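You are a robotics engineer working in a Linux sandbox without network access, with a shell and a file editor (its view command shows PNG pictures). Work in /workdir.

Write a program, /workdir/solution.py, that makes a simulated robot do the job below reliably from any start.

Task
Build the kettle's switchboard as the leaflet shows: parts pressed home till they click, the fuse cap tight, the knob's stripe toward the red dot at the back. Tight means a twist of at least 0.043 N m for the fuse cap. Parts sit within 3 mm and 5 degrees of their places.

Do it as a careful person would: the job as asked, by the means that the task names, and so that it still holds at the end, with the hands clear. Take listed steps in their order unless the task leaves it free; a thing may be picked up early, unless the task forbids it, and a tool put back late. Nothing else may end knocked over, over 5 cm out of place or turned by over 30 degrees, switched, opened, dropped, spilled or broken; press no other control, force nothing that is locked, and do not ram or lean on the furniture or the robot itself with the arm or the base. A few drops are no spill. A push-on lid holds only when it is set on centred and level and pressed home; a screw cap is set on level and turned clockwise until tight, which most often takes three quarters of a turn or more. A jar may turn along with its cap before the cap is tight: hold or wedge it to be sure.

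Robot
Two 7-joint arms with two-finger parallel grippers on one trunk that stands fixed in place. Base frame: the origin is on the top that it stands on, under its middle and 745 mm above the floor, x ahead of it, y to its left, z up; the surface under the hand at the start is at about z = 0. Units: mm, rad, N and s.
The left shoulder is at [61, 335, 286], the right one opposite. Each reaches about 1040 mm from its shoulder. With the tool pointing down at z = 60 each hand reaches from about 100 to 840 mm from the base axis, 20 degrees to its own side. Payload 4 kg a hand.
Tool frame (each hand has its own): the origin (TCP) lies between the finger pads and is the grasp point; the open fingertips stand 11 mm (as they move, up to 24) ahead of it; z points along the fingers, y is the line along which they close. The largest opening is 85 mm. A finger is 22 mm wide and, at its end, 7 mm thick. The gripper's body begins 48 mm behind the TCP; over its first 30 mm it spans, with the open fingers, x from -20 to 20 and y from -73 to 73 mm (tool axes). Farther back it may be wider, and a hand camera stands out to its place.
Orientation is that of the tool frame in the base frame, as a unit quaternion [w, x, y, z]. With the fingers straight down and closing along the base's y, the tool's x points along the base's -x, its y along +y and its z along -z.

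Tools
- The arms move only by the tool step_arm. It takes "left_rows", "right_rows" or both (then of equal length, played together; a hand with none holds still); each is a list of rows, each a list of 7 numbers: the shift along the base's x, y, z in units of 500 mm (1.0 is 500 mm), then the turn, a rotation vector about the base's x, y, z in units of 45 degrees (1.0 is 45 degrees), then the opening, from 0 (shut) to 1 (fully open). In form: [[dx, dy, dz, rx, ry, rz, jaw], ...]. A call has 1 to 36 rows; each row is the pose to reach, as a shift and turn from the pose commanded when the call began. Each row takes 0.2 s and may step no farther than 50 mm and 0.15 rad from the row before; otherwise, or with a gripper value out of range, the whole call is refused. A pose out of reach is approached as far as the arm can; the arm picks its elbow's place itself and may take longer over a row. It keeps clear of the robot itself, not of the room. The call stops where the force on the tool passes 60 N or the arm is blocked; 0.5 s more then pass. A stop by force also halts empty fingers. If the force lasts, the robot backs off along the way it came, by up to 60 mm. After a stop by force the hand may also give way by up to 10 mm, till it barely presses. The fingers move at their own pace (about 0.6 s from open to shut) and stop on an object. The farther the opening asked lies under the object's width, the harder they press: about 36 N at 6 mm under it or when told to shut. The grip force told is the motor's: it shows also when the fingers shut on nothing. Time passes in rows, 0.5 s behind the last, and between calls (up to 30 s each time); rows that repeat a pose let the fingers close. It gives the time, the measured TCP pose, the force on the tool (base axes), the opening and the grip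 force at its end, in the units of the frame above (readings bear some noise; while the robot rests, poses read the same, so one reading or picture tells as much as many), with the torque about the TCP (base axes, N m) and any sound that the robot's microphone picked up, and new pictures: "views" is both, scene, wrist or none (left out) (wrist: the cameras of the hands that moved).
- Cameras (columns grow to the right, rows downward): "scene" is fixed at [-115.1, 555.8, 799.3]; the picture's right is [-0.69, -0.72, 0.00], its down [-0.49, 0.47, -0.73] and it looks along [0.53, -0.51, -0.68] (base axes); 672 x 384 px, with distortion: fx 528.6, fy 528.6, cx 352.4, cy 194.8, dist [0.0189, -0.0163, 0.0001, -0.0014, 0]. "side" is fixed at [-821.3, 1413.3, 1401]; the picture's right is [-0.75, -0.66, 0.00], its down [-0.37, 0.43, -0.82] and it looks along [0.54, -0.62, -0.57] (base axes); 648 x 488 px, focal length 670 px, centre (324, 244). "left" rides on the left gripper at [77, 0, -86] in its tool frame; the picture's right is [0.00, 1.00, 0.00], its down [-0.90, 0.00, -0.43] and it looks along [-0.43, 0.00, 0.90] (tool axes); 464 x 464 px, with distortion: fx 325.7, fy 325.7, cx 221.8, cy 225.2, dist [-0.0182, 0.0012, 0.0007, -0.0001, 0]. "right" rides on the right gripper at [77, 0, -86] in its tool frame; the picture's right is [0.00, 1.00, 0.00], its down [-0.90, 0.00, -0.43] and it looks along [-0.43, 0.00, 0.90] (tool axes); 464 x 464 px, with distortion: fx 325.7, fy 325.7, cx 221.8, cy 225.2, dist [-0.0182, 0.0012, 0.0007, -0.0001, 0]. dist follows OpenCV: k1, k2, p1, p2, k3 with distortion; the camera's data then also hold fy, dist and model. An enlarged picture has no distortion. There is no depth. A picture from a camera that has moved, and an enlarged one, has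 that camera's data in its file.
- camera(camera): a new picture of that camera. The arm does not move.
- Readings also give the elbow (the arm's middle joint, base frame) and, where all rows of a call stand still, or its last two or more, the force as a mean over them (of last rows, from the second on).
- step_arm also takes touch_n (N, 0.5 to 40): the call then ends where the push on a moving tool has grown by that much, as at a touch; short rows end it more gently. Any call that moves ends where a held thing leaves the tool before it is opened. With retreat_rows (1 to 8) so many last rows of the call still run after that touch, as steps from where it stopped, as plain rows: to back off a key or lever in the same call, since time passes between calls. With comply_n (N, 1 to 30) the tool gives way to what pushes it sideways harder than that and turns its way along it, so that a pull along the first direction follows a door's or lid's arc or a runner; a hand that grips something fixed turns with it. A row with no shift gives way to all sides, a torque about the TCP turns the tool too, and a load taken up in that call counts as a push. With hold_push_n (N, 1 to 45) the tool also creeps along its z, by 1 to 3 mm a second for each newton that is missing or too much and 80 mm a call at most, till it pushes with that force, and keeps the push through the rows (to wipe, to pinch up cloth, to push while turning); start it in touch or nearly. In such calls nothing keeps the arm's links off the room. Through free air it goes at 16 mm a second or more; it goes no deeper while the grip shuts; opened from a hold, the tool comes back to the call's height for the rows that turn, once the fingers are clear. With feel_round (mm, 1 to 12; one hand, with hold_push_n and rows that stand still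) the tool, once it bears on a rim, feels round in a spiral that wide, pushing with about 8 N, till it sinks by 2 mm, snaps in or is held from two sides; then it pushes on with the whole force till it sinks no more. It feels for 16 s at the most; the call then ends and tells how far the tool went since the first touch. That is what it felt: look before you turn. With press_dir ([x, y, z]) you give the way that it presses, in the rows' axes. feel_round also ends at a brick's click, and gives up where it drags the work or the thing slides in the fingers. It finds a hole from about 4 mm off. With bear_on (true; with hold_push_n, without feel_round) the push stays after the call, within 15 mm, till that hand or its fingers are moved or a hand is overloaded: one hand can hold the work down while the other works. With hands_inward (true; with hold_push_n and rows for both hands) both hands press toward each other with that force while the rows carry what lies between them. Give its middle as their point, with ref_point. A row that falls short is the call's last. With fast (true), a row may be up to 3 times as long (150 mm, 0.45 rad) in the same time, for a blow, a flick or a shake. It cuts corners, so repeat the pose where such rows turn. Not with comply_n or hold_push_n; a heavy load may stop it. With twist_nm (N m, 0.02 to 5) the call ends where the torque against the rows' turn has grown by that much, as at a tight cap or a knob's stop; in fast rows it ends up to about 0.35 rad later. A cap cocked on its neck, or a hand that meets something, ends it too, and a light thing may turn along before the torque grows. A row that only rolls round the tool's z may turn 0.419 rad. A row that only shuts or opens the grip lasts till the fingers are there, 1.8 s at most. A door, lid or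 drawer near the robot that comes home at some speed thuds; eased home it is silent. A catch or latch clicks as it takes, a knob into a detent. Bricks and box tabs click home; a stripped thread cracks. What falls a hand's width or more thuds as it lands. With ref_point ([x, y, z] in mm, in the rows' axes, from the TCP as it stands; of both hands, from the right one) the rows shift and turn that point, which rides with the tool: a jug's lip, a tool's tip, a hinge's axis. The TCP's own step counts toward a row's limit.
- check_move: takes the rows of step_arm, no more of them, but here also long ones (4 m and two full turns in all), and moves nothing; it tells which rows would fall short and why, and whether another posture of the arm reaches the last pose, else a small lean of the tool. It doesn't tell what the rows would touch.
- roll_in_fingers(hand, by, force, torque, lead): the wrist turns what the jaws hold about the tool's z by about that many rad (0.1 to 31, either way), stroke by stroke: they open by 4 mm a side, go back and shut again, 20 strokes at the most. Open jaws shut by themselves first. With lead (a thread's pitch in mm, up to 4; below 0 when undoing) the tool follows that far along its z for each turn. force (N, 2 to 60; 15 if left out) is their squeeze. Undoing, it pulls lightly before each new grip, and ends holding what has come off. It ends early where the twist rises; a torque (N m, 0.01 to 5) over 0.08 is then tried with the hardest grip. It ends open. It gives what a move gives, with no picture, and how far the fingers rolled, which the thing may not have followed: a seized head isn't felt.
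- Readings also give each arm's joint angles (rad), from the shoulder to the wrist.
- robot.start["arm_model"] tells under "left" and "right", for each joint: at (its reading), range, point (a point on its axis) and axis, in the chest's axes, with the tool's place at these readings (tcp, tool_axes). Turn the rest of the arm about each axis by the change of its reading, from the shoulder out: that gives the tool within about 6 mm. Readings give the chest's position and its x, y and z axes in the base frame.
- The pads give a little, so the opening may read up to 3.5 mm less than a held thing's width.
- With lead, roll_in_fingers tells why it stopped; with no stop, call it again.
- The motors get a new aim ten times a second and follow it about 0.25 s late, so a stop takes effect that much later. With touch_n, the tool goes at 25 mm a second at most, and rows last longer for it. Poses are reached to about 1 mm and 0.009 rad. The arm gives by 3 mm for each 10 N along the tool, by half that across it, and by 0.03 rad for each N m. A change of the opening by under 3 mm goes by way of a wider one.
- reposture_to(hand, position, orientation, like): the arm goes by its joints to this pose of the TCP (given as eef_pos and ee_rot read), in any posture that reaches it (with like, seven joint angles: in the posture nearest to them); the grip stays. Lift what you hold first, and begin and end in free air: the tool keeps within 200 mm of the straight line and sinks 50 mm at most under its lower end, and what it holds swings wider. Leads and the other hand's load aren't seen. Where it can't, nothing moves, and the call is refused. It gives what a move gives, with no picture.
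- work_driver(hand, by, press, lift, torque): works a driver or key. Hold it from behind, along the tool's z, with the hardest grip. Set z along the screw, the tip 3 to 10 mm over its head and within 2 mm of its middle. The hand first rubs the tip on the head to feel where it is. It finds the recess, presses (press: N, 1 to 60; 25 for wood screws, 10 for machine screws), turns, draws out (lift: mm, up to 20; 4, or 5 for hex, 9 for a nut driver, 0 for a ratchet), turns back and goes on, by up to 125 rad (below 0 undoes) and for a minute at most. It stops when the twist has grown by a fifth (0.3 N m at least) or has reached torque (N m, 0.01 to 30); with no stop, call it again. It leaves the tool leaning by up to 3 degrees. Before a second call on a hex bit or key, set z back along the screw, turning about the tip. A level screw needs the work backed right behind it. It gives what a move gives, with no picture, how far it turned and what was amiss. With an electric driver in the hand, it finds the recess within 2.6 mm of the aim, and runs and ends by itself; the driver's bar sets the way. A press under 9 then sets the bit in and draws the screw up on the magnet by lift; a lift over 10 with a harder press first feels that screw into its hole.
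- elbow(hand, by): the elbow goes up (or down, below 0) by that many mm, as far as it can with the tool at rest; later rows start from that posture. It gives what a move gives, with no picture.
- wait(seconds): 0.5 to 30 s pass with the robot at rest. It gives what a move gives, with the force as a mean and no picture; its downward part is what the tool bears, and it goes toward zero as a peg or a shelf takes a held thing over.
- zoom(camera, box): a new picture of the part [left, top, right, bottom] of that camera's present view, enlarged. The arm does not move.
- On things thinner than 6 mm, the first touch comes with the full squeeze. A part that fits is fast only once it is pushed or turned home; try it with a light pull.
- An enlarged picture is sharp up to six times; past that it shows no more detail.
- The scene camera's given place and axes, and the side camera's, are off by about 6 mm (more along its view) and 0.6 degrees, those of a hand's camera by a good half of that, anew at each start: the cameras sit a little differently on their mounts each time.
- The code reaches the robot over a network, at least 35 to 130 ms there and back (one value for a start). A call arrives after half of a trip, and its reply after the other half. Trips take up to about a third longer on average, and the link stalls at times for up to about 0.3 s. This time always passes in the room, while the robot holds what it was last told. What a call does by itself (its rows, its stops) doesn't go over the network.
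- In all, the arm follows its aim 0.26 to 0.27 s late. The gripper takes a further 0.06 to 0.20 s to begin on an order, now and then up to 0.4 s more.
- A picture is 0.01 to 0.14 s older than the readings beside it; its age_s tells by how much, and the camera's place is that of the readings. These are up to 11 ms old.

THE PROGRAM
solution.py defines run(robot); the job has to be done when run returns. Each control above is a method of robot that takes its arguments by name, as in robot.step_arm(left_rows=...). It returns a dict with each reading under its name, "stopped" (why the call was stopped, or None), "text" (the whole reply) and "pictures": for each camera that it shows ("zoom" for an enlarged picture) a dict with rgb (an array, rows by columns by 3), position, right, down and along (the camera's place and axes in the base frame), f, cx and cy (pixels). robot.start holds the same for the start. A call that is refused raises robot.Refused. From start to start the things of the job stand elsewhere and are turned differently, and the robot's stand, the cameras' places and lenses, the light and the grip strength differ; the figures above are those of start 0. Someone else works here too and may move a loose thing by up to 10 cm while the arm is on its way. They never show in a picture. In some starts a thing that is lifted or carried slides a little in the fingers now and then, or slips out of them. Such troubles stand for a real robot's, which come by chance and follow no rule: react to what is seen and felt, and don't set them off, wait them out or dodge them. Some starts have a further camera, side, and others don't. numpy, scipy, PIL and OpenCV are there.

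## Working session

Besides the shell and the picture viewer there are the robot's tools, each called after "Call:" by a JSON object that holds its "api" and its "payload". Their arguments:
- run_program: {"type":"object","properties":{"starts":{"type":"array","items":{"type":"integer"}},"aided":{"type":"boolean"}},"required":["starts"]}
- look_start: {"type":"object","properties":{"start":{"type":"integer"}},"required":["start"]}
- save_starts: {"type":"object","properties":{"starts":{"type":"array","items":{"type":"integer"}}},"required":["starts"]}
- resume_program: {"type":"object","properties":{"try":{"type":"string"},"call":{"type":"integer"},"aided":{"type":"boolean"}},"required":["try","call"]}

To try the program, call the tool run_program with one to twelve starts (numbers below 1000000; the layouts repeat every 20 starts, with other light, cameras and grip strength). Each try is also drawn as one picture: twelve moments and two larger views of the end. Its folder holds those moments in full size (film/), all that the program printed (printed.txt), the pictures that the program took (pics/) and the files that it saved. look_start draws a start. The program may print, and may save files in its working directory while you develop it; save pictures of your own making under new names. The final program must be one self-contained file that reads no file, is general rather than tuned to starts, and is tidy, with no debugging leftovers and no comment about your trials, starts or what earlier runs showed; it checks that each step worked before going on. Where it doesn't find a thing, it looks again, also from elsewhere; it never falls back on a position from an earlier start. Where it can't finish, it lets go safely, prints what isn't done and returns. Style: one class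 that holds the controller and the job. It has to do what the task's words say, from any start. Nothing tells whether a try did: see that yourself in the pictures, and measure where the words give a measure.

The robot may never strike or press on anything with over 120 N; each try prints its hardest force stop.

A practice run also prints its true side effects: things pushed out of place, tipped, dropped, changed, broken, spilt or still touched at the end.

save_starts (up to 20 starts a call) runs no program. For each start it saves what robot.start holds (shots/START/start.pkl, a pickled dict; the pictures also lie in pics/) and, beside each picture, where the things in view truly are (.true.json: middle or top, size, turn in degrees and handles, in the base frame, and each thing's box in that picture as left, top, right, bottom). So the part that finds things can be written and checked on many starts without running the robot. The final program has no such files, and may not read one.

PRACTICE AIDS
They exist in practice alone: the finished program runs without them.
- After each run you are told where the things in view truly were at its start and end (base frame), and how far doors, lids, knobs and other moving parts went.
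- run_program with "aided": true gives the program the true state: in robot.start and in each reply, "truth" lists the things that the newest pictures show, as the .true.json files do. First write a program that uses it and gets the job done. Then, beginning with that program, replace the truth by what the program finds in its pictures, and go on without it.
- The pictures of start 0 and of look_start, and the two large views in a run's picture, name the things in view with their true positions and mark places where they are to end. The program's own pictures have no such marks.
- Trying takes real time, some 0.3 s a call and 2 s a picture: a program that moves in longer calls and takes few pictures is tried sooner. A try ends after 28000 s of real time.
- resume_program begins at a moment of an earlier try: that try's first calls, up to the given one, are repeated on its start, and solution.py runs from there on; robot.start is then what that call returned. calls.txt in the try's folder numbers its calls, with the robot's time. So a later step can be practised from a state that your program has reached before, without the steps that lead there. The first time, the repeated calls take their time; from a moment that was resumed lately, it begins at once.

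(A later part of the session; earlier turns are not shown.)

```bash
cd /workdir && cat src/y4_job.py src/y2_search.py
```

```text
    # ------------------------------------------------------------ picking and placing

    def feel_way(self, hand, goal, force=6, slow=12.0):
        """Move straight to a goal, slowly over the last stretch; False where something is touched before."""
        path = glide(self.aim[hand], goal, stride=1.5)
        fast = max(0, len(path) - int(slow / 1.5))
        return self.follow(hand, path[:fast][::-3][::-1] + path[fast:], touch_n=force)

    def check_hold(self):
        held, width = self.held, self.width(self.held.hand)
        if width < 1.5:
            self.last_seen[held.part.name], self.held = self.measured(held.hand) @ held.T, None
            raise RuntimeError("it has left the fingers")
        if abs(width - held.width) > 4.5:
            held.width = width
            raise RuntimeError("it has turned in the fingers")

    def pick(self, plan):
        """Take a part up as planned; False if it turns out to lie differently."""
        part, hand = plan.part, plan.hand
        self.failures.append((hand, self.loose[part.name] @ plan.grasp))
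        self.opening[hand] = min(85.0, plan.width + plan.spare)
        if not self.go(hand, self.loose[part.name] @ plan.grasp @ shift(z=-BACK_OFF), plan.first_posture):
            raise RuntimeError("the way to it is barred")
        found = self.look_at_part(hand, part, self.loose[part.name])
        if not found.plausible or found.part is not part:
            self.failures.pop()
            self.refuted[part.name].append(self.loose[part.name])
            self.forget(part.name)
            if found.plausible:
                self.loose[found.part.name] = found.T
            raise RuntimeError("it is not where it was seen")
        if part.is_round and (plan.goal.seat is None or not part.folds):
            found.T = spun_like(found.T, self.loose[part.name])
        away, turned = gap(found.T @ plan.grasp, self.loose[part.name] @ plan.grasp)
        self.loose[part.name], tool = found.T, found.T @ plan.grasp
        room = clearance(carried(tool, working_spheres(plan.width)), self.obstacles(but=[part.name]))
        if away > 8 or turned > 12 or room < 0.5:
            self.failures.pop()
            return False
        self.move(hand, tool @ shift(z=-0.6 * BACK_OFF), stride=12)
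        if not self.feel_way(hand, tool):
            self.forget(part.name)
            raise RuntimeError("the fingers met something")
        self.grip(hand, 0)
        self.forget(part.name)
        if abs(self.width(hand) - plan.width) > min(4.5, 0.75 * plan.width):
            self.grip(hand, plan.width + plan.spare)
            raise RuntimeError("the fingers did not close on it as they should")
        miss = inverse(self.measured(hand)) @ tool
        in_hand = twist([0, rotvec(miss)[1], 0, miss[0, 3], 0, miss[2, 3]]) @ inverse(plan.grasp)
        self.held = SimpleNamespace(hand=hand, part=part, T=in_hand, width=plan.width, sure=tilt(found.T) < 0.5)
        self.move(hand, shift(z=30) @ self.aim[hand], stride=8)
        self.check_hold()
        return True

    def carry(self, goal, posture=None):
        """Bring the held part to a pose."""
        held = self.held
        for _ in range(2):
            arrived = self.travel(held.hand, goal @ inverse(held.T), posture)
            self.check_hold()
            if arrived:
                return
        raise RuntimeError("the way with it is barred")

    def sight_held(self, views):
        """Measure how the part lies in the fingers."""
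        held, screens = self.held, surroundings(self.things()).screens
        tool = self.measured(held.hand)
        T, has_slipped = fit_in_hand(held, tool, views, screens)
        if edge_support(held.part.shape, T, views, 0.4, screens)[0] < 0.25:
            raise RuntimeError("it cannot be made out in the fingers")
        held.T, held.sure = inverse(tool) @ T, held.sure and not has_slipped

    def sight_case(self, views):
        """Measure where the case is, past whatever the hand holds."""
        shape, held = assembly(*self.built), self.held
        screens = moved_planes(self.measured(held.hand) @ held.T, held.part.shape.planes) if held else ()
        case, support = best_fit(shape, [self.case], views, (2.5, 1.5, 1, 0.7, 0.5), LEVEL, screens)
        if support < 0.4:
            guesses = [case, *around(self.case, 4)]
            case, support = best_fit(shape, guesses, views, (6, 4, 2.5, 1.5, 1, 0.5), LEVEL, screens)
        if support > 0.25:
            self.case = case
        return support > 0.25

    def let_go(self):
        """Open the fingers a little and note where the part was left."""
        held, self.held = self.held, None
        self.loose[held.part.name] = self.measured(held.hand) @ held.T
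        self.grip(held.hand, held.width + SPARE)

    def back_off(self, hand):
        self.move(hand, self.aim[hand] @ shift(z=-BACK_OFF), stride=12)

    def put_down(self, place, posture=None):
        """Set the held part down in a pose."""
        held, shape, hover = self.held, self.held.part.shape, shift(z=35) @ place
        self.carry(hover, posture)
        self.sight_held([self.look(held.hand, apply(hover, shape.middle), 1.6 * shape.size.max())])
        self.move(held.hand, shift(z=20) @ place @ inverse(held.T), stride=10)
        self.feel_way(held.hand, shift(z=-1.5) @ place @ inverse(held.T), force=4)
        self.check_hold()
        self.let_go()
        self.back_off(held.hand)

    def lay_aside(self):
        """Set the held part down on a free spot, turned as it is; failing that, lower it as far as there is room."""
        held, hand, part = self.held, self.held.hand, self.held.part
        T = self.measured(hand) @ held.T
        self.move(hand, shift(z=float(np.clip(CASE_TOP + 45 - T[2, 3], 0, 60))) @ self.aim[hand], stride=8)
        turned = T if tilt(T) > 25 else leaning(T[:3, 2], EZ) @ T
        if part is FRAME:
            places = [self.board @ FRAME_REST @ seat for seat in seats(FRAME)]
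            places.sort(key=lambda place: gap(place, T)[1])
        else:
            spots, solids, trunk = self.free_spots(part, T[:3, 3]), self.obstacles(), self.trunk_spheres()
            places = [set_on(part, spot, turn(EZ, yaw) @ turned) for yaw in (0, 45, -45, 90, -90) for spot in spots]
            places.sort(key=lambda place: clearance(carried(place @ inverse(held.T), PALM), solids, trunk) < 15)
        for place in places[:8]:
            if self.travel(hand, shift(z=30) @ place @ inverse(held.T)):
                self.feel_way(hand, shift(z=-6) @ place @ inverse(held.T), force=4, slow=24)
                break
        else:
            path = glide(self.aim[hand], shift(z=-self.aim[hand][2, 3]) @ self.aim[hand], stride=4)
            room = clearance(carried(path, PALM), self.obstacles(), self.trunk_spheres())
            self.follow(hand, path[:np.argmax(np.r_[room, 0] < 10)], touch_n=4)
        self.let_go()
        self.forget(part.name)

    def recover(self):
        """After a mishap: set down what is held and lift the hands clear."""
        if self.held:
            self.lay_aside()
        for hand in HANDS:
            if self.aim[hand][2, 3] < 125:
                self.back_off(hand)

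    # ------------------------------------------------------------ fitting

    def insert(self, plan):
        """Bring the held part into its guide and leave it there."""
        held, part, hand = self.held, plan.part, plan.hand

        def over(height):
            return shift(z=height) @ self.case @ plan.goal.seat @ inverse(held.T)

        def height():
            return (self.measured(hand) @ held.T - self.case @ part.seat)[2, 3]

        def sight(close):
            self.check_hold()
            views = [self.look(hand)]
            if close:
                for end in (-95, 0, 95) if part is FRAME else (0,):
                    point = apply(self.measured(hand) @ held.T, part.shape.middle + end * EX)
                    if in_picture(views[0], project(views[0], point)[0], -40):
                        views.append(self.look(hand, point, 80))
            self.sight_held(views[-1:] if part is not FRAME else views)
            if not self.sight_case(views):
                self.recover()
                self.find_case()
                raise RuntimeError("the case was not where it had been")

        hover = 42 - part.seat[2, 3]
        self.carry(shift(z=hover) @ self.case @ plan.goal.seat, plan.second_posture)
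        sight(False)
        self.move(hand, over(hover - 3), stride=10)
        self.feel_way(hand, over(part.entry + 4), slow=0)
        nudges = [(0, 0), (0, 0), (1, 0), (-1, 0), (0, 1), (0, -1),
                  *((step, 0) for step in (2, -2, 3, -3) if part is FUSE)]
        for along, across in np.array(nudges) * (0.6 if part is FRAME else 1.2):
            sight(True)
            closing = self.aim[hand][:3, 1]
            aside = shift(*along * np.cross(closing, EZ) + across * closing)
            self.move(hand, aside @ over(part.entry + 2.5), stride=3)
            self.feel_way(hand, aside @ over(part.release), force=5, slow=30)
            self.check_hold()
            if height() < part.entry - 2.5:
                if height() > part.release + 1.5:
                    self.move(hand, shift(z=part.release - height()) @ self.aim[hand], stride=1.5)
                self.let_go()
                return
            if abs(height() - part.entry) < 2.5:
                held.T = inverse(self.measured(hand)) @ shift(z=part.entry - height()) @ self.measured(hand) @ held.T
                held.sure = True
            self.move(hand, shift(z=part.entry + 4 - height()) @ self.aim[hand], stride=3)
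        raise RuntimeError("it does not enter its place")

    def stand_over(self, part, height, opening):
        """Bring a hand upright over a part's seat, its tips at this height of the part; gives the hand and its pose."""
        tools = [self.case @ part.seat @ turn(EZ, angle) @ shift(z=height + tip_depth(opening)) @ DOWN
                 for angle in range(0, 360, 30 if part.is_round else 180)]
        hand, tool = min(itertools.product(HANDS, tools), key=lambda way: sum(gap(self.aim[way[0]], way[1])))
        away, turned = gap(self.aim[hand], tool)
        if away < 60 and turned < 30:
            self.move(hand, raised(self.aim[hand], tool[2, 3]), stride=8)
            self.opening[hand] = opening
            self.move(hand, tool, stride=15, rest=1)
            return hand, tool
        for hand in HANDS:
            if self.aim[hand][2, 3] < 160:
                self.back_off(hand)
        solids = self.obstacles()
        ways = [(cost + 0.3 * self.is_parked(hand), hand, tool, posture)
                for hand in HANDS for tool in tools[::1 + 2 * part.is_round]
                for posture, cost in self.reach(hand, shift(z=10) @ tool, solids).values()]
        for _, hand, tool, posture in sorted(ways, key=lambda way: way[0]):
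            self.opening[hand] = opening
            if self.go(hand, shift(z=25) @ tool, posture) and self.move(hand, tool, stride=12):
                return hand, tool
        raise RuntimeError("no hand gets over its place")

    def push(self, part, opening, top, force, lead):
        """Push on a part with the fingertips from so far above; gives the hand, and whether the part is down."""
        hand, tool = self.stand_over(part, top + lead, opening)
        overrun = max(4, force / 3.3)
        self.feel_way(hand, shift(z=-lead - overrun) @ tool, force=force, slow=lead / 2 + overrun)
        is_down = abs(self.measured(hand)[2, 3] - tool[2, 3] + lead) < 1.6
        self.move(hand, tool, stride=8)
        return hand, is_down

    def catches(self):
        """How many more catches were heard to take than to let go since the work on this part began."""
        return len(self.sounds) - 2 * self.sounds.count("pop")

    def press(self, part):
        """Press a part in its guide home, and the module under it too if a catch has let go; gives the hand."""
        opening, top, force = part.press
        is_down = False
        for more in (0, 6, 12):
            if is_down:
                self.reseat(part, self.case @ part.seat, lift=4)
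            hand, is_down = self.push(part, opening, top, min(force + more, 40), min(part.entry, part.release + 6) + 3)
            if is_down and part.host and "pop" in self.sounds and self.catches() < part.clicks:
                host, astride = PARTS[part.host[0]], part.host[1]
                hand, _ = self.push(host, astride, *host.press[1:], part.shape.size[2] + 6)
            if is_down and self.catches() >= part.clicks:
                return hand
        if is_down:
            print(f"The {part.name} sits at its depth, but its catch was not heard to take.")
            return hand
        self.forget(part.name)
        raise RuntimeError("it does not go home")

    def roll(self, hand, by):
        """Turn the cap in the fingers along its thread: by how much they rolled, and whether its twist stopped them."""
        self.order("roll_in_fingers", hand=hand, by=by, force=15, torque=CAP_TORQUE,
                   lead=float(np.copysign(CAP_PITCH, by)))
        self.aim[hand], self.opening[hand] = self.measured(hand), self.width(hand)
        rolled = re.search(r"fingers rolled: -?([\d.]+)", self.reply["text"])
        return float(rolled[1]) if rolled else 0.0, "twist" in (self.reply["stopped"] or "")

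    def screw(self, part):
        """Turn the cap that sits on its neck till it is tight; one that jams early is undone and started again."""
        thread = (self.loose[part.name] - self.case @ part.seat)[2, 3] / CAP_PITCH * 2 * np.pi
        lead, opening, turned = part.band[1] + part.entry - 8, part.shape.size[0] + 12, 0.0
        hand, tool = self.stand_over(part, 11 + lead, opening)
        if not self.feel_way(hand, shift(z=-lead) @ tool):
            self.forget(part.name)
            raise RuntimeError("the fingers met something")
        for _ in range(4):
            rolled, stiff = self.roll(hand, 16)
            turned += rolled
            if stiff and (turned > 5 or thread < 7):
                return
            if stiff:
                self.roll(hand, -turned - 3)
                self.grip(hand, opening)
                turned = 0.0
        self.forget(part.name)
        raise RuntimeError("it does not get tight")

    def reseat(self, part, T, lift):
        """Lift a part that sits at T a little, turn it straight and let it go again."""
        (low, high), width, in_case = part.band, part.shape.size[1], inverse(self.case) @ T
        lead = part.shape.size[2] - 0.55 * low - 0.45 * high + 4
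        hand, tool = self.stand_over(part, (in_case - part.seat)[2, 3] + part.shape.size[2] + 4, width + 10)
        tool = shift(z=-lead) @ tool
        if self.feel_way(hand, tool):
            self.grip(hand, width - 4)
            self.move(hand, shift(z=lift) @ tool, stride=2)
            self.move(hand, shift(z=lift) @ tool @ turn(EZ, misturn(part, in_case)), twist_nm=0.15)
< truncated lines 286-289 >
...its seat, or so far over it; gives by how many degrees it is turned from its right way."""
        self.forget(part.name)
        self.sight_case([self.look(hand)])
        seat = self.case @ part.seat
        views = [self.look(hand, apply(seat, part.shape.middle), 1.3 * part.shape.size.max() + 30)]
        spins = [T for T in lookalikes(part, seat) if tilt(T) < 1][:None if part.folds == 1 else 1]
        found = self.fit_in_place(part, [shift(z=height) @ T for height in heights for T in spins], views)
        if not found.plausible or beside(found.T, seat) > 2.5:
            raise RuntimeError("it is not seen in its place")
        self.loose[part.name] = found.T
        return misturn(part, inverse(self.case) @ found.T)

    def align(self, part):
        """Turn the knob on its shaft till its stripe is seen to point the right way; its catch will keep it so."""
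        for _ in range(4):
            hand, _ = self.stand_over(part, part.shape.size[2] + 28, part.shape.size[1] + 10)
            if abs(self.inspect(hand, part, (0.5, 2.5))) < (TURN_TOLERANCE if "snap" in self.sounds else 1.8):
                return
            self.reseat(part, self.loose[part.name], lift=1.5)

    def in_guide(self, part):
        T = inverse(self.case) @ self.loose[part.name]
        offset = (T - part.seat)[:3, 3]
        return (np.linalg.norm(offset[:2]) < 3.5 and offset[2] < part.entry - 1 and tilt(T) < 10
                and (part.is_round or abs(misturn(part, T)) < 30))

    def advance(self, part):
        """Take the next step with a part; True once it is in its place."""
        if part.name not in self.loose:
            self.search(part)
        if not self.in_guide(part):
            plan = self.plan(part) or self.plan_room(part)
            if not self.pick(plan):
                return False
            if plan.goal.seat is None:
                self.put_down(plan.goal.T, plan.second_posture)
                return False
            self.insert(plan)
        if part is CAP:
            self.screw(part)
        elif part is KNOB:
            self.align(part)
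        hand = self.press(part)
        self.move(hand, shift(z=15) @ self.aim[hand], stride=15)
        return abs(self.inspect(hand, part)) < TURN_TOLERANCE

    def fit(self, part):
        self.sounds, self.failures = [], []
        for _ in range(20):
            try:
                if self.advance(part):
                    del self.loose[part.name]
                    self.built.append(part.name)
                    return
            except self.troubles as trouble:
                print(f"Trouble with the {part.name}: {trouble}.")
                self.recover()
        raise RuntimeError(f"the {part.name} could not be fitted")

    def build(self):
        try:
            self.survey()
            for part in PARTS.values():
                self.fit(part)
            print("The switchboard is built.")
        except self.troubles as trouble:
            print(f"Stopped: {trouble}. Not done: {', '.join(name for name in PARTS if name not in self.built)}.")
        with contextlib.suppress(*self.troubles):
            self.recover()
        for hand in HANDS * 2:
            self.park(hand)


def run(robot):
    Builder(robot).build()

    # ------------------------------------------------------------ finding the workplace and the parts

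    def survey(self):
        for hand in HANDS:
            self.move(hand, raised(self.aim[hand], 330))
        for hand in HANDS * 2:
            self.park(hand)
        views = self.find_workplace()
        self.calibrate_cameras()
        for view in views:
            view.T = view.tool @ self.mount[view.hand]
        self.board = best_fit(BOARD, around(self.board, 4), views, (8, 5, 3, 2, 1.5), LEVEL)[0]
        self.leaflet = best_fit(LEAFLET, around(self.leaflet, 4), views, (8, 5, 3, 2, 1.5), LEVEL)[0]
        self.last_seen[FRAME.name] = self.board @ FRAME_REST
        self.locate_frame(views)

    def find_workplace(self):
        """Find the board, the case and the leaflet; gives the views that show them."""
        views = []
        for pair in ((1, 5), (2, 6), (0, 4), (3, 7)):
            views += [self.look(hand) for hand, station in (STATIONS[i] for i in pair) if self.go(hand, station)]
            for view in views:
                if self.mat.get(view.hand) is None:
                    self.mat[view.hand] = mat_colour(view)
            if any(self.mat.get(hand) is None for hand in HANDS):
                continue
            for view in views:
                read_shades(view, self.mat[view.hand])
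            is_mat = FITS[COLOURS.index("mat")] > 0.7
            mat = np.vstack([on_level(view, np.argwhere(is_mat[view.shade])[::20, ::-1], BOARD_TOP) for view in views])
            x, y, _ = np.percentile(mat, (2, 98), 0).mean(0)
            board, board_support = find_level(BOARD, shift(x, y, BOARD_TOP) @ turn(EZ, -90), (50, 90, 15), views)
            case, case_support = find_level(CASE, board @ shift(0, 40, CASE_TOP - BOARD_TOP), (110, 110, 20), views)
            if min(board_support, case_support) > 0.25:
                self.leaflet = find_level(LEAFLET, board @ shift(90, 175, -BOARD_TOP), (70, 200, 10), views)[0]
                self.board, self.case = board, case
                return views
        raise RuntimeError("the case on its board is not to be seen")

    def look_at_case(self, hand):
        """Two pictures of the case from near by."""
        (x, y, _), side = self.case[:3, 3], 1 if hand == "left" else -1
        stations = camera_over(x + 60, y, 290), camera_over(x, y - side * 80, 270, 90 * side)
        return [self.look(hand) for station in stations
                if any(self.go(hand, shift(-back) @ station) for back in (0, 40, 80))]

    def calibrate_cameras(self):
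        """Learn how the cameras sit on the hands by looking at the case from far and near."""
        for _ in range(3):
            views = []
            for hand, station in (STATIONS[5], STATIONS[1]):
                if self.go(hand, station):
                    views.append(self.look(hand, self.case[:3, 3], 340))
                views += self.look_at_case(hand)
            mounts, case, hands = calibrate(views, self.mount, self.case)
            for view in views:
                view.T = view.tool @ mounts[view.hand]
            agreeing = [view.hand for view in views if edge_support(CASE, case, [view], 1.0)[0] > 0.4]
            if all(min(hands.count(hand), agreeing.count(hand)) >= 2 for hand in HANDS) and len(agreeing) >= len(hands):
                self.mount, self.case = mounts, case
                return
            self.find_case()
        raise RuntimeError("the cameras do not agree on where the case is")

    def find_case(self):
        """Look for the case afresh, from high up."""
        shape, views = assembly(*self.built), []
        for hand, station in (STATIONS[i] for i in (1, 5, 6, 2)):
            if self.go(hand, station):
                views.append(self.look(hand))
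                case, support = find_level(shape, self.case, (110, 110, 30), views)
                if support > 0.45:
                    self.case = case
                    return
        raise RuntimeError("the case is not to be seen")

    def missing(self):
        return [name for name in PARTS if name not in self.loose and name not in self.built]

    def forget(self, name):
        if name in self.loose:
            self.last_seen[name] = self.loose.pop(name)

    def search(self, part):
        """Look for a part, first where it last was and then all over the table; other parts are noted on the way."""
        rounds = [STATIONS, FURTHER_STATIONS]
        if part.name in self.last_seen:
            over_it = shift(40) @ self.last_seen[part.name]
            rounds.insert(0, sorted(STATIONS, key=lambda station: beside(station[1], over_it))[:2])
        close_views = []
        for stations in rounds:
            wide_views = [self.scan(hand, part, close_views) for hand, station in stations if self.go(hand, station)]
            if FRAME.name in self.missing():
                self.locate_frame(wide_views)
            self.name_spots(close_views)
            if stations is rounds[0] and part.name in self.last_seen.keys() - self.loose:
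                self.search_case(part)
            if part.name in self.loose:
                return
        self.refuted[part.name].clear()
        raise RuntimeError("it is not to be seen")

    def search_case(self, part):
        """Look whether a part that was last near the case lies on it, where its colours do not give it away."""
        if part is not FRAME and beside(self.last_seen[part.name], self.case) < 200:
            views = self.look_at_case(min(HANDS, key=self.is_parked))
            self.sight_case(views)
            found = find_on_case(part, self.case, views, surroundings(self.things()))
            if found.support > 0.5 and self.is_credible(found):
                self.loose[part.name] = found.T

    def scan(self, hand, wanted, close_views):
        """Look around from here, and closely at whatever is not accounted for; gives the wide view."""
        if self.opening[hand] < 85:
            self.grip(hand, 85)
        wide = self.look(hand)
        explain(wide, self.things(but=self.loose), 4)
        for name, T in list(self.loose.items()):
            colour, area = colour_scores(PARTS[name].shape, T[None], [wide], 300)
            if area[0] > 250 and colour[0] < -0.3 * area[0]:
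                self.forget(name)
        for part in map(PARTS.get, self.missing()):
            if part.stand is not None:
                self.check_places(hand, wide, part, [self.board @ part.stand])
        seat = self.case @ wanted.seat
        if wanted.name in self.last_seen.keys() - self.loose and beside(self.last_seen[wanted.name], seat) < 40:
            places = [shift(z=height) @ seat for height in np.arange(0, wanted.entry - 2, 4)]
            self.check_places(hand, wide, wanted, places)
        explain(wide, self.things(), 4)
        for spot in find_spots(wide, self.board):
            earlier = [view for view in close_views if view.clear and np.linalg.norm(view.aim - spot.point) < 20]
            if len(earlier) < (3 if spot.whole else 1):
                size = max(90, spot.size + 30)
                view = self.look(hand, spot.point, size, round(3.3 * size))
                view.aim, view.clear = spot.point, spot.whole
                close_views.append(view)
        return wide

    def check_places(self, hand, wide, part, places):
        """Note a part if it stands in one of these poses, which lie close together."""
        corners = apply(places[0], part.shape.corners)
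        if in_sight(wide, corners[corners[:, 2] > corners[:, 2].max() - 12], surroundings(self.things()).screens).all():
            views = [self.look(hand, apply(places[0], part.shape.middle), max(90, 1.3 * part.shape.size.max()))]
            found = self.fit_in_place(part, places, views)
            if found.plausible and beside(found.T, places[0]) < 5:
                self.loose[part.name] = found.T

    def fit_in_place(self, part, places, views):
        """The best fit of a part that stands upright in one of these poses, measured from its stand or the case."""
        on_case = beside(places[0], self.case @ part.seat) < 10
        shape, base = (assembly(*self.built), self.case) if on_case else (BOARD, self.board)
        error = fit_pose(shape, base, views, (4, 2.5, 1.5, 1), SLIDING) @ inverse(base)
        scene = surroundings(self.things(but=[part.name]))
        scene.screens = moved_planes(error, scene.screens)
        reaches = (0.7, 0.6) if part is FUSE else (2, 1.5, 1, 0.7)
        fits = [fit_pose(part.shape, error @ T, views, reaches, LEVEL, scene.screens) for T in places]
        return best_of(judge(part, follow_stripe(part, T, views, scene.screens), views, scene) for T in fits)

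    def locate_frame(self, views):
        things = self.things()
        for view in views:
            explain(view, things, 0)
        place = self.last_seen[FRAME.name]
        found = find_frame(shift(*place[:3, 3]) @ turn(EZ, heading(place)), views, surroundings(things))
        if found.support > 0.4:
            self.loose[FRAME.name] = found.T

    def is_credible(self, fit):
        """Whether a fit is plausible, clear of the trunk, and not where that part has twice been sought in vain."""
        corners = apply(fit.T, fit.part.shape.corners)
        return (fit.plausible and clearance(np.c_[corners, np.zeros(len(corners))], (), self.trunk_spheres()) > -8
                and sum(beside(fit.T, T) < 25 for T in self.refuted[fit.part.name]) < 2)

    def name_spots(self, views):
        """Recognise missing parts in close views; each one found makes its neighbours easier to make out."""
        found = True
        while found and set(self.missing()) - {FRAME.name}:
            things = self.things()
            spots = []
            for view in views:
                explain(view, things)
                spots += [spot for spot in find_spots(view, self.board)
                          if spot.whole or np.linalg.norm(spot.point - view.aim) < 35]
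            names = [name for name in self.missing() if name != FRAME.name]
            found = identify(names, spots, surroundings(things), self.is_credible)
            self.loose.update({name: fit.T for name, fit in found.items()})

    def look_at_part(self, hand, part, T):
        """Fit a part close up near the pose where it should be; or another part, if that fits clearly better."""
        scene = surroundings(self.things(but=[part.name]))
        views = [self.look(hand, apply(T, part.shape.middle), 1.3 * part.shape.size.max() + 40)]
        if part.stand is not None and gap(T, self.board @ part.stand)[0] < 6 and tilt(T) < 5:
            found = self.fit_in_place(part, [self.board @ part.stand], views)
            if found.plausible and found.support > 0.55:
                return found
        found = refine(part, T, views, scene)
        if found.support < 0.55:
            steps = [(keep, 30, (size, size, size), (size, size, size / 3))
                     for keep, size in ((1, 5), (8, 4), (6, 2), (3, 1))]
            guesses = climb(part.shape, T[None], views, steps, lambda poses: poses, 200)
            found = best_of([found, *(refine(part, guess, views, scene) for guess in guesses)])
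        other = found if part is FRAME else best_lookalike(found, views, scene)
        found = other if other.score > 1.03 * found.score else found
        found.T = follow_stripe(part, found.T, views, scene.screens)
        rivals = [best_lookalike(refine(other, found.T, views, scene), views, scene)
                  for other in PARTS.values() if other.name not in self.built and same_footprint(other, part)]
        return best_of([found, *(rival for rival in rivals if rival.plausible and rival.score > 1.15 * found.score)])
```

```bash
cd /workdir && cat src/b_things.py && sed -n 280,295p src/y4_job.py
```

```text
# ---------------------------------------------------------------- the things of the job
# Each thing's own axes: x along the switchboard, y toward its back, z up.

BOARD_TOP, CASE_TOP = 9.0, 59.0
SLOTS = ((-100.8, 22), (-78.2, 22), (-55.6, 22), (-22.0, 44), (11.6, 22), (45.2, 44), (89.8, 44))
CASE = make_shape([(block(280, 104, -50, -40), "brown"), (block(248, 66, -40, 0), "white")],
                  [(outline(width - 3.4, 34.6, 0, x), EZ, "any") for x, width in SLOTS], spacing=3)
FUSE_STAND, LIGHT_STAND, FRAME_REST = shift(-310, 95), shift(320, 92), shift(0, -85, 10)
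BOARD = make_shape([(block(735.6, 295.6, -1, 0), "mat"), (block(28, 28, 0, 12, *FUSE_STAND[:2, 3]), "wood"),
                    (block(48, 40, 0, 18, *LIGHT_STAND[:2, 3]), "any"),
                    *[(block(12, 70, 0, 10, x, FRAME_REST[1, 3]), "wood") for x in (-80, 80)]], spacing=6)
LEAFLET = make_shape([(np.array([(x, y, z) for x in (-210, 210) for y, z in ((0, 0), (124, 265), (128, 263), (6, 0))]),
                       "print"), (block(420, 189, 0, 1, y=100.5), "print")], spacing=8)
LEAFLET_ROOM = np.array([(x, y, z) for x in (-210, 210) for y, z in ((0, 0), (124, 265), (130, 265), (195, 0))])

ROOM = [block(4000, 4000, -200, -BOARD_TOP), block(740, 300, -BOARD_TOP, 0), block(4000, 200, -BOARD_TOP, 2000, y=545),
        block(200, 4000, -BOARD_TOP, 2000, x=795)]
TABLE_TOP = np.array([(-615, -380), (615, 355)])
UNSEEN_ROOM = [block(4000, 4000, -200, 110), block(600, 4000, 0, 275, x=750), block(200, 4000, 0, 2000, x=835),
               block(4000, 200, 0, 2000, y=-775)]


def module(width, colour, solids=(), marks=()):
    """A flange on a black body with a brass clip at either end."""
    body = np.vstack([block(width - 6.4, 31.6, 0, 0), block(width - 4, 34, 1.2, 20.15)])
    clip = (-3.1, 3), (3.1, 3), (3.1, 12), (-3.1, 12)
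    clips = [(np.array([(x, side * 17.0, z) for x, z in clip]), side * EY, "any") for side in (-1, 1)]
    return make_shape([(body, "black"), (block(width - 0.3, 39.7, 20.15, 30.85), colour), *solids], [*clips, *marks])


def rocker(colour):
    return [(np.vstack([block(17, 0, 31, 32.4), block(17, 0, 31, 34, y=y)]), colour) for y in (-16, 16)]


def holes(*places):
    return [(ring(diameter, 31, x, y, 16), EZ, "any") for diameter, x, y in places]


def dial():
    ticks = [(apply(turn(EZ, angle), outline(0.6, 3.1, 31, 0, 16)), EZ, None) for angle in range(30, 360, 30)]
    return [(ring(5, 31, 0, 16.6, 12), EZ, "red"), *ticks]


def rounded_box(width, depth, low, high, radius):
    inset = [(0, 1, 1), (1, 0, 1), (1, 1, 0), (0.3, 0.3, 1), (0.3, 1, 0.3), (1, 0.3, 0.3)]
    return np.vstack([block(width - 2 * radius * i, depth - 2 * radius * k, low + radius * n, high - radius * n)
                      for i, k, n in inset])


def make_part(name, shape, seat, band, entry, release, press,
              folds=2, is_round=False, stand=None, clicks=True, host=None):
    """
    seat: its place in the case's axes; band: the heights between which it is gripped;
    entry, release: how far over its seat it meets its guide, and where it is let go;
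    press: the opening and height of the fingertips that press it home, and their force;
    folds: how many turns of it fit (0: any); stand: its holder in the board's axes, if it cannot stand alone;
    clicks: whether it has a catch; host: the module that it sits on, and the opening that presses that astride it.
    """
    return SimpleNamespace(name=name, shape=shape, seat=seat, band=band, entry=entry, release=release, press=press,
                           folds=folds, is_round=is_round, stand=stand, clicks=clicks, host=host)


def slot_part(name, slot, shape, top=31.0, folds=2):
    return make_part(name, shape, shift(SLOTS[slot][0], 0, -20), (20, 31), 20, 10, (22, top, 25), folds)


PARTS = {part.name: part for part in (
    slot_part("fuse holder", 0, module(22, "black", [(lathe((11.4, 31), (11.4, 37), (10.6, 38)), "black")],
                                       [(ring(8, 38, sides=16), EZ, None)])),
    slot_part("pilot lamp", 1, module(22, "orange", [(block(16, 30, 31, 33), "orange")]), 33),
    slot_part("red switch", 2, module(22, "red", rocker("red")), 33.7),
    slot_part("three-pin socket", 3, module(44, "white", marks=holes((7.4, 0, 11), (5.5, -9.5, -8), (5.5, 9.5, -8))),
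              folds=1),
    slot_part("white switch", 4, module(22, "white", rocker("white")), 33.7),
    slot_part("two-pin socket", 5, module(44, "grey", marks=holes((5.9, -9.5, 0), (5.9, 9.5, 0)))),
    slot_part("timer unit", 6, module(44, "white", [(lathe((6, 31), (6, 40.5), (4, 42), sides=12), "steel")], dial()),
              folds=1),
    make_part("cover frame",
              make_shape([*[(block(246, 9.4, 0, 9, y=y), "gold") for y in (-25.3, 25.3)],
                          *[(block(10.4, 41.2, 0, 9, x=x), "gold") for x in (-117.8, 117.8)]], spacing=3),
              shift(), band=(0, 9), entry=11, release=3, press=(45, 9, 30)),
    make_part("fuse",
              make_shape([(lathe((6, low), (6, high), sides=16), colour)
                          for low, high, colour in ((6, 29, "any"), (0, 6, "steel"), (29, 35, "steel"))], spacing=1),
              shift(SLOTS[0][0], 0, -6.7), band=(0, 35), entry=24.7, release=6, press=(0, 35, 4),
              folds=0, is_round=True, stand=FUSE_STAND, clicks=False),
    make_part("fuse cap",
              make_shape([(lathe((19.6, 0), (19.3, 21)), "black")], [(ring(12.6, 0), -EZ, None)]),
              shift(SLOTS[0][0], 0, 11), band=(0, 21), entry=7.5, release=2.5, press=(0, 21, 4),
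              folds=0, is_round=True, clicks=False, host=("fuse holder", 26)),
    make_part("timer knob",
              make_shape([(lathe((25.3, 0), (23.5, 17)), "black")],
                         [(outline(2.6, 11, 17.8, 0, 5.6), EZ, "white"), (ring(6.4, 0, sides=12), -EZ, None)]),
              shift(SLOTS[6][0], 0, 11.3), band=(0, 17), entry=10.7, release=4, press=(0, 17, 6),
              folds=1, is_round=True, host=("timer unit", 31)),
    make_part("night light",
              make_shape([(rounded_box(38, 34, 16, 38, 3), "green"),
                          (lathe((27, 38), (26, 42), (21.5, 46), (12, 49), (3, 50)), "white"),
                          *[(lathe((2.4, 0), (4.2, 2), (4.2, 16), x=x, sides=8), "any") for x in (-9.5, 9.5)]]),
              shift(SLOTS[5][0], 0, -5), band=(18, 36), entry=16, release=7, press=(0, 50, 40),
              stand=LIGHT_STAND @ shift(z=1)))}
FRAME, FUSE, CAP, KNOB = map(PARTS.get, ("cover frame", "fuse", "fuse cap", "timer knob"))
CAP_PITCH, CAP_TORQUE = 1.5, 0.12
TURN_TOLERANCE = 4.5
STRIPE = make_shape([(block(2.6, 11, 17.7, 17.8, y=5.6), "white")], spacing=0.7)


def seats(part):
    """All the turns of a part's seat that are as good as one another."""
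    return [part.seat @ turn(EZ, angle) for angle in range(0, 360, 360 // (part.folds or 12))]


def misturn(part, T):
    """By how many degrees a part at T, in the case's axes, is turned from the nearest way that it should sit."""
    return part.folds and (heading(T) + 180 / part.folds) % (360 / part.folds) - 180 / part.folds


@functools.cache
def assembly(*names):
    """The case with these parts in their places, as one shape."""
    solids, marks = list(CASE.solids), list(CASE.marks)
    for part in map(PARTS.get, names):
        solids += [(apply(part.seat, points), colour) for points, colour in part.shape.solids
                   if apply(part.seat, points)[:, 2].max() > 0.5]
        marks += [(apply(part.seat, points), normal, colour) for points, normal, colour in part.shape.marks
                  if normal[2] > 0.5]
    return make_shape(solids, marks, spacing=3)
        hand, tool = self.stand_over(part, (in_case - part.seat)[2, 3] + part.shape.size[2] + 4, width + 10)
        tool = shift(z=-lead) @ tool
        if self.feel_way(hand, tool):
            self.grip(hand, width - 4)
            self.move(hand, shift(z=lift) @ tool, stride=2)
            self.move(hand, shift(z=lift) @ tool @ turn(EZ, misturn(part, in_case)), twist_nm=0.15)
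            self.grip(hand, width + 10)

    def inspect(self, hand, part, heights=(0,)):
        """Find a part on its seat, or so far over it; gives by how many degrees it is turned from its right way."""
        self.forget(part.name)
        self.sight_case([self.look(hand)])
        seat = self.case @ part.seat
        views = [self.look(hand, apply(seat, part.shape.middle), 1.3 * part.shape.size.max() + 30)]
        spins = [T for T in lookalikes(part, seat) if tilt(T) < 1][:None if part.folds == 1 else 1]
        found = self.fit_in_place(part, [shift(z=height) @ T for height in heights for T in spins], views)
```

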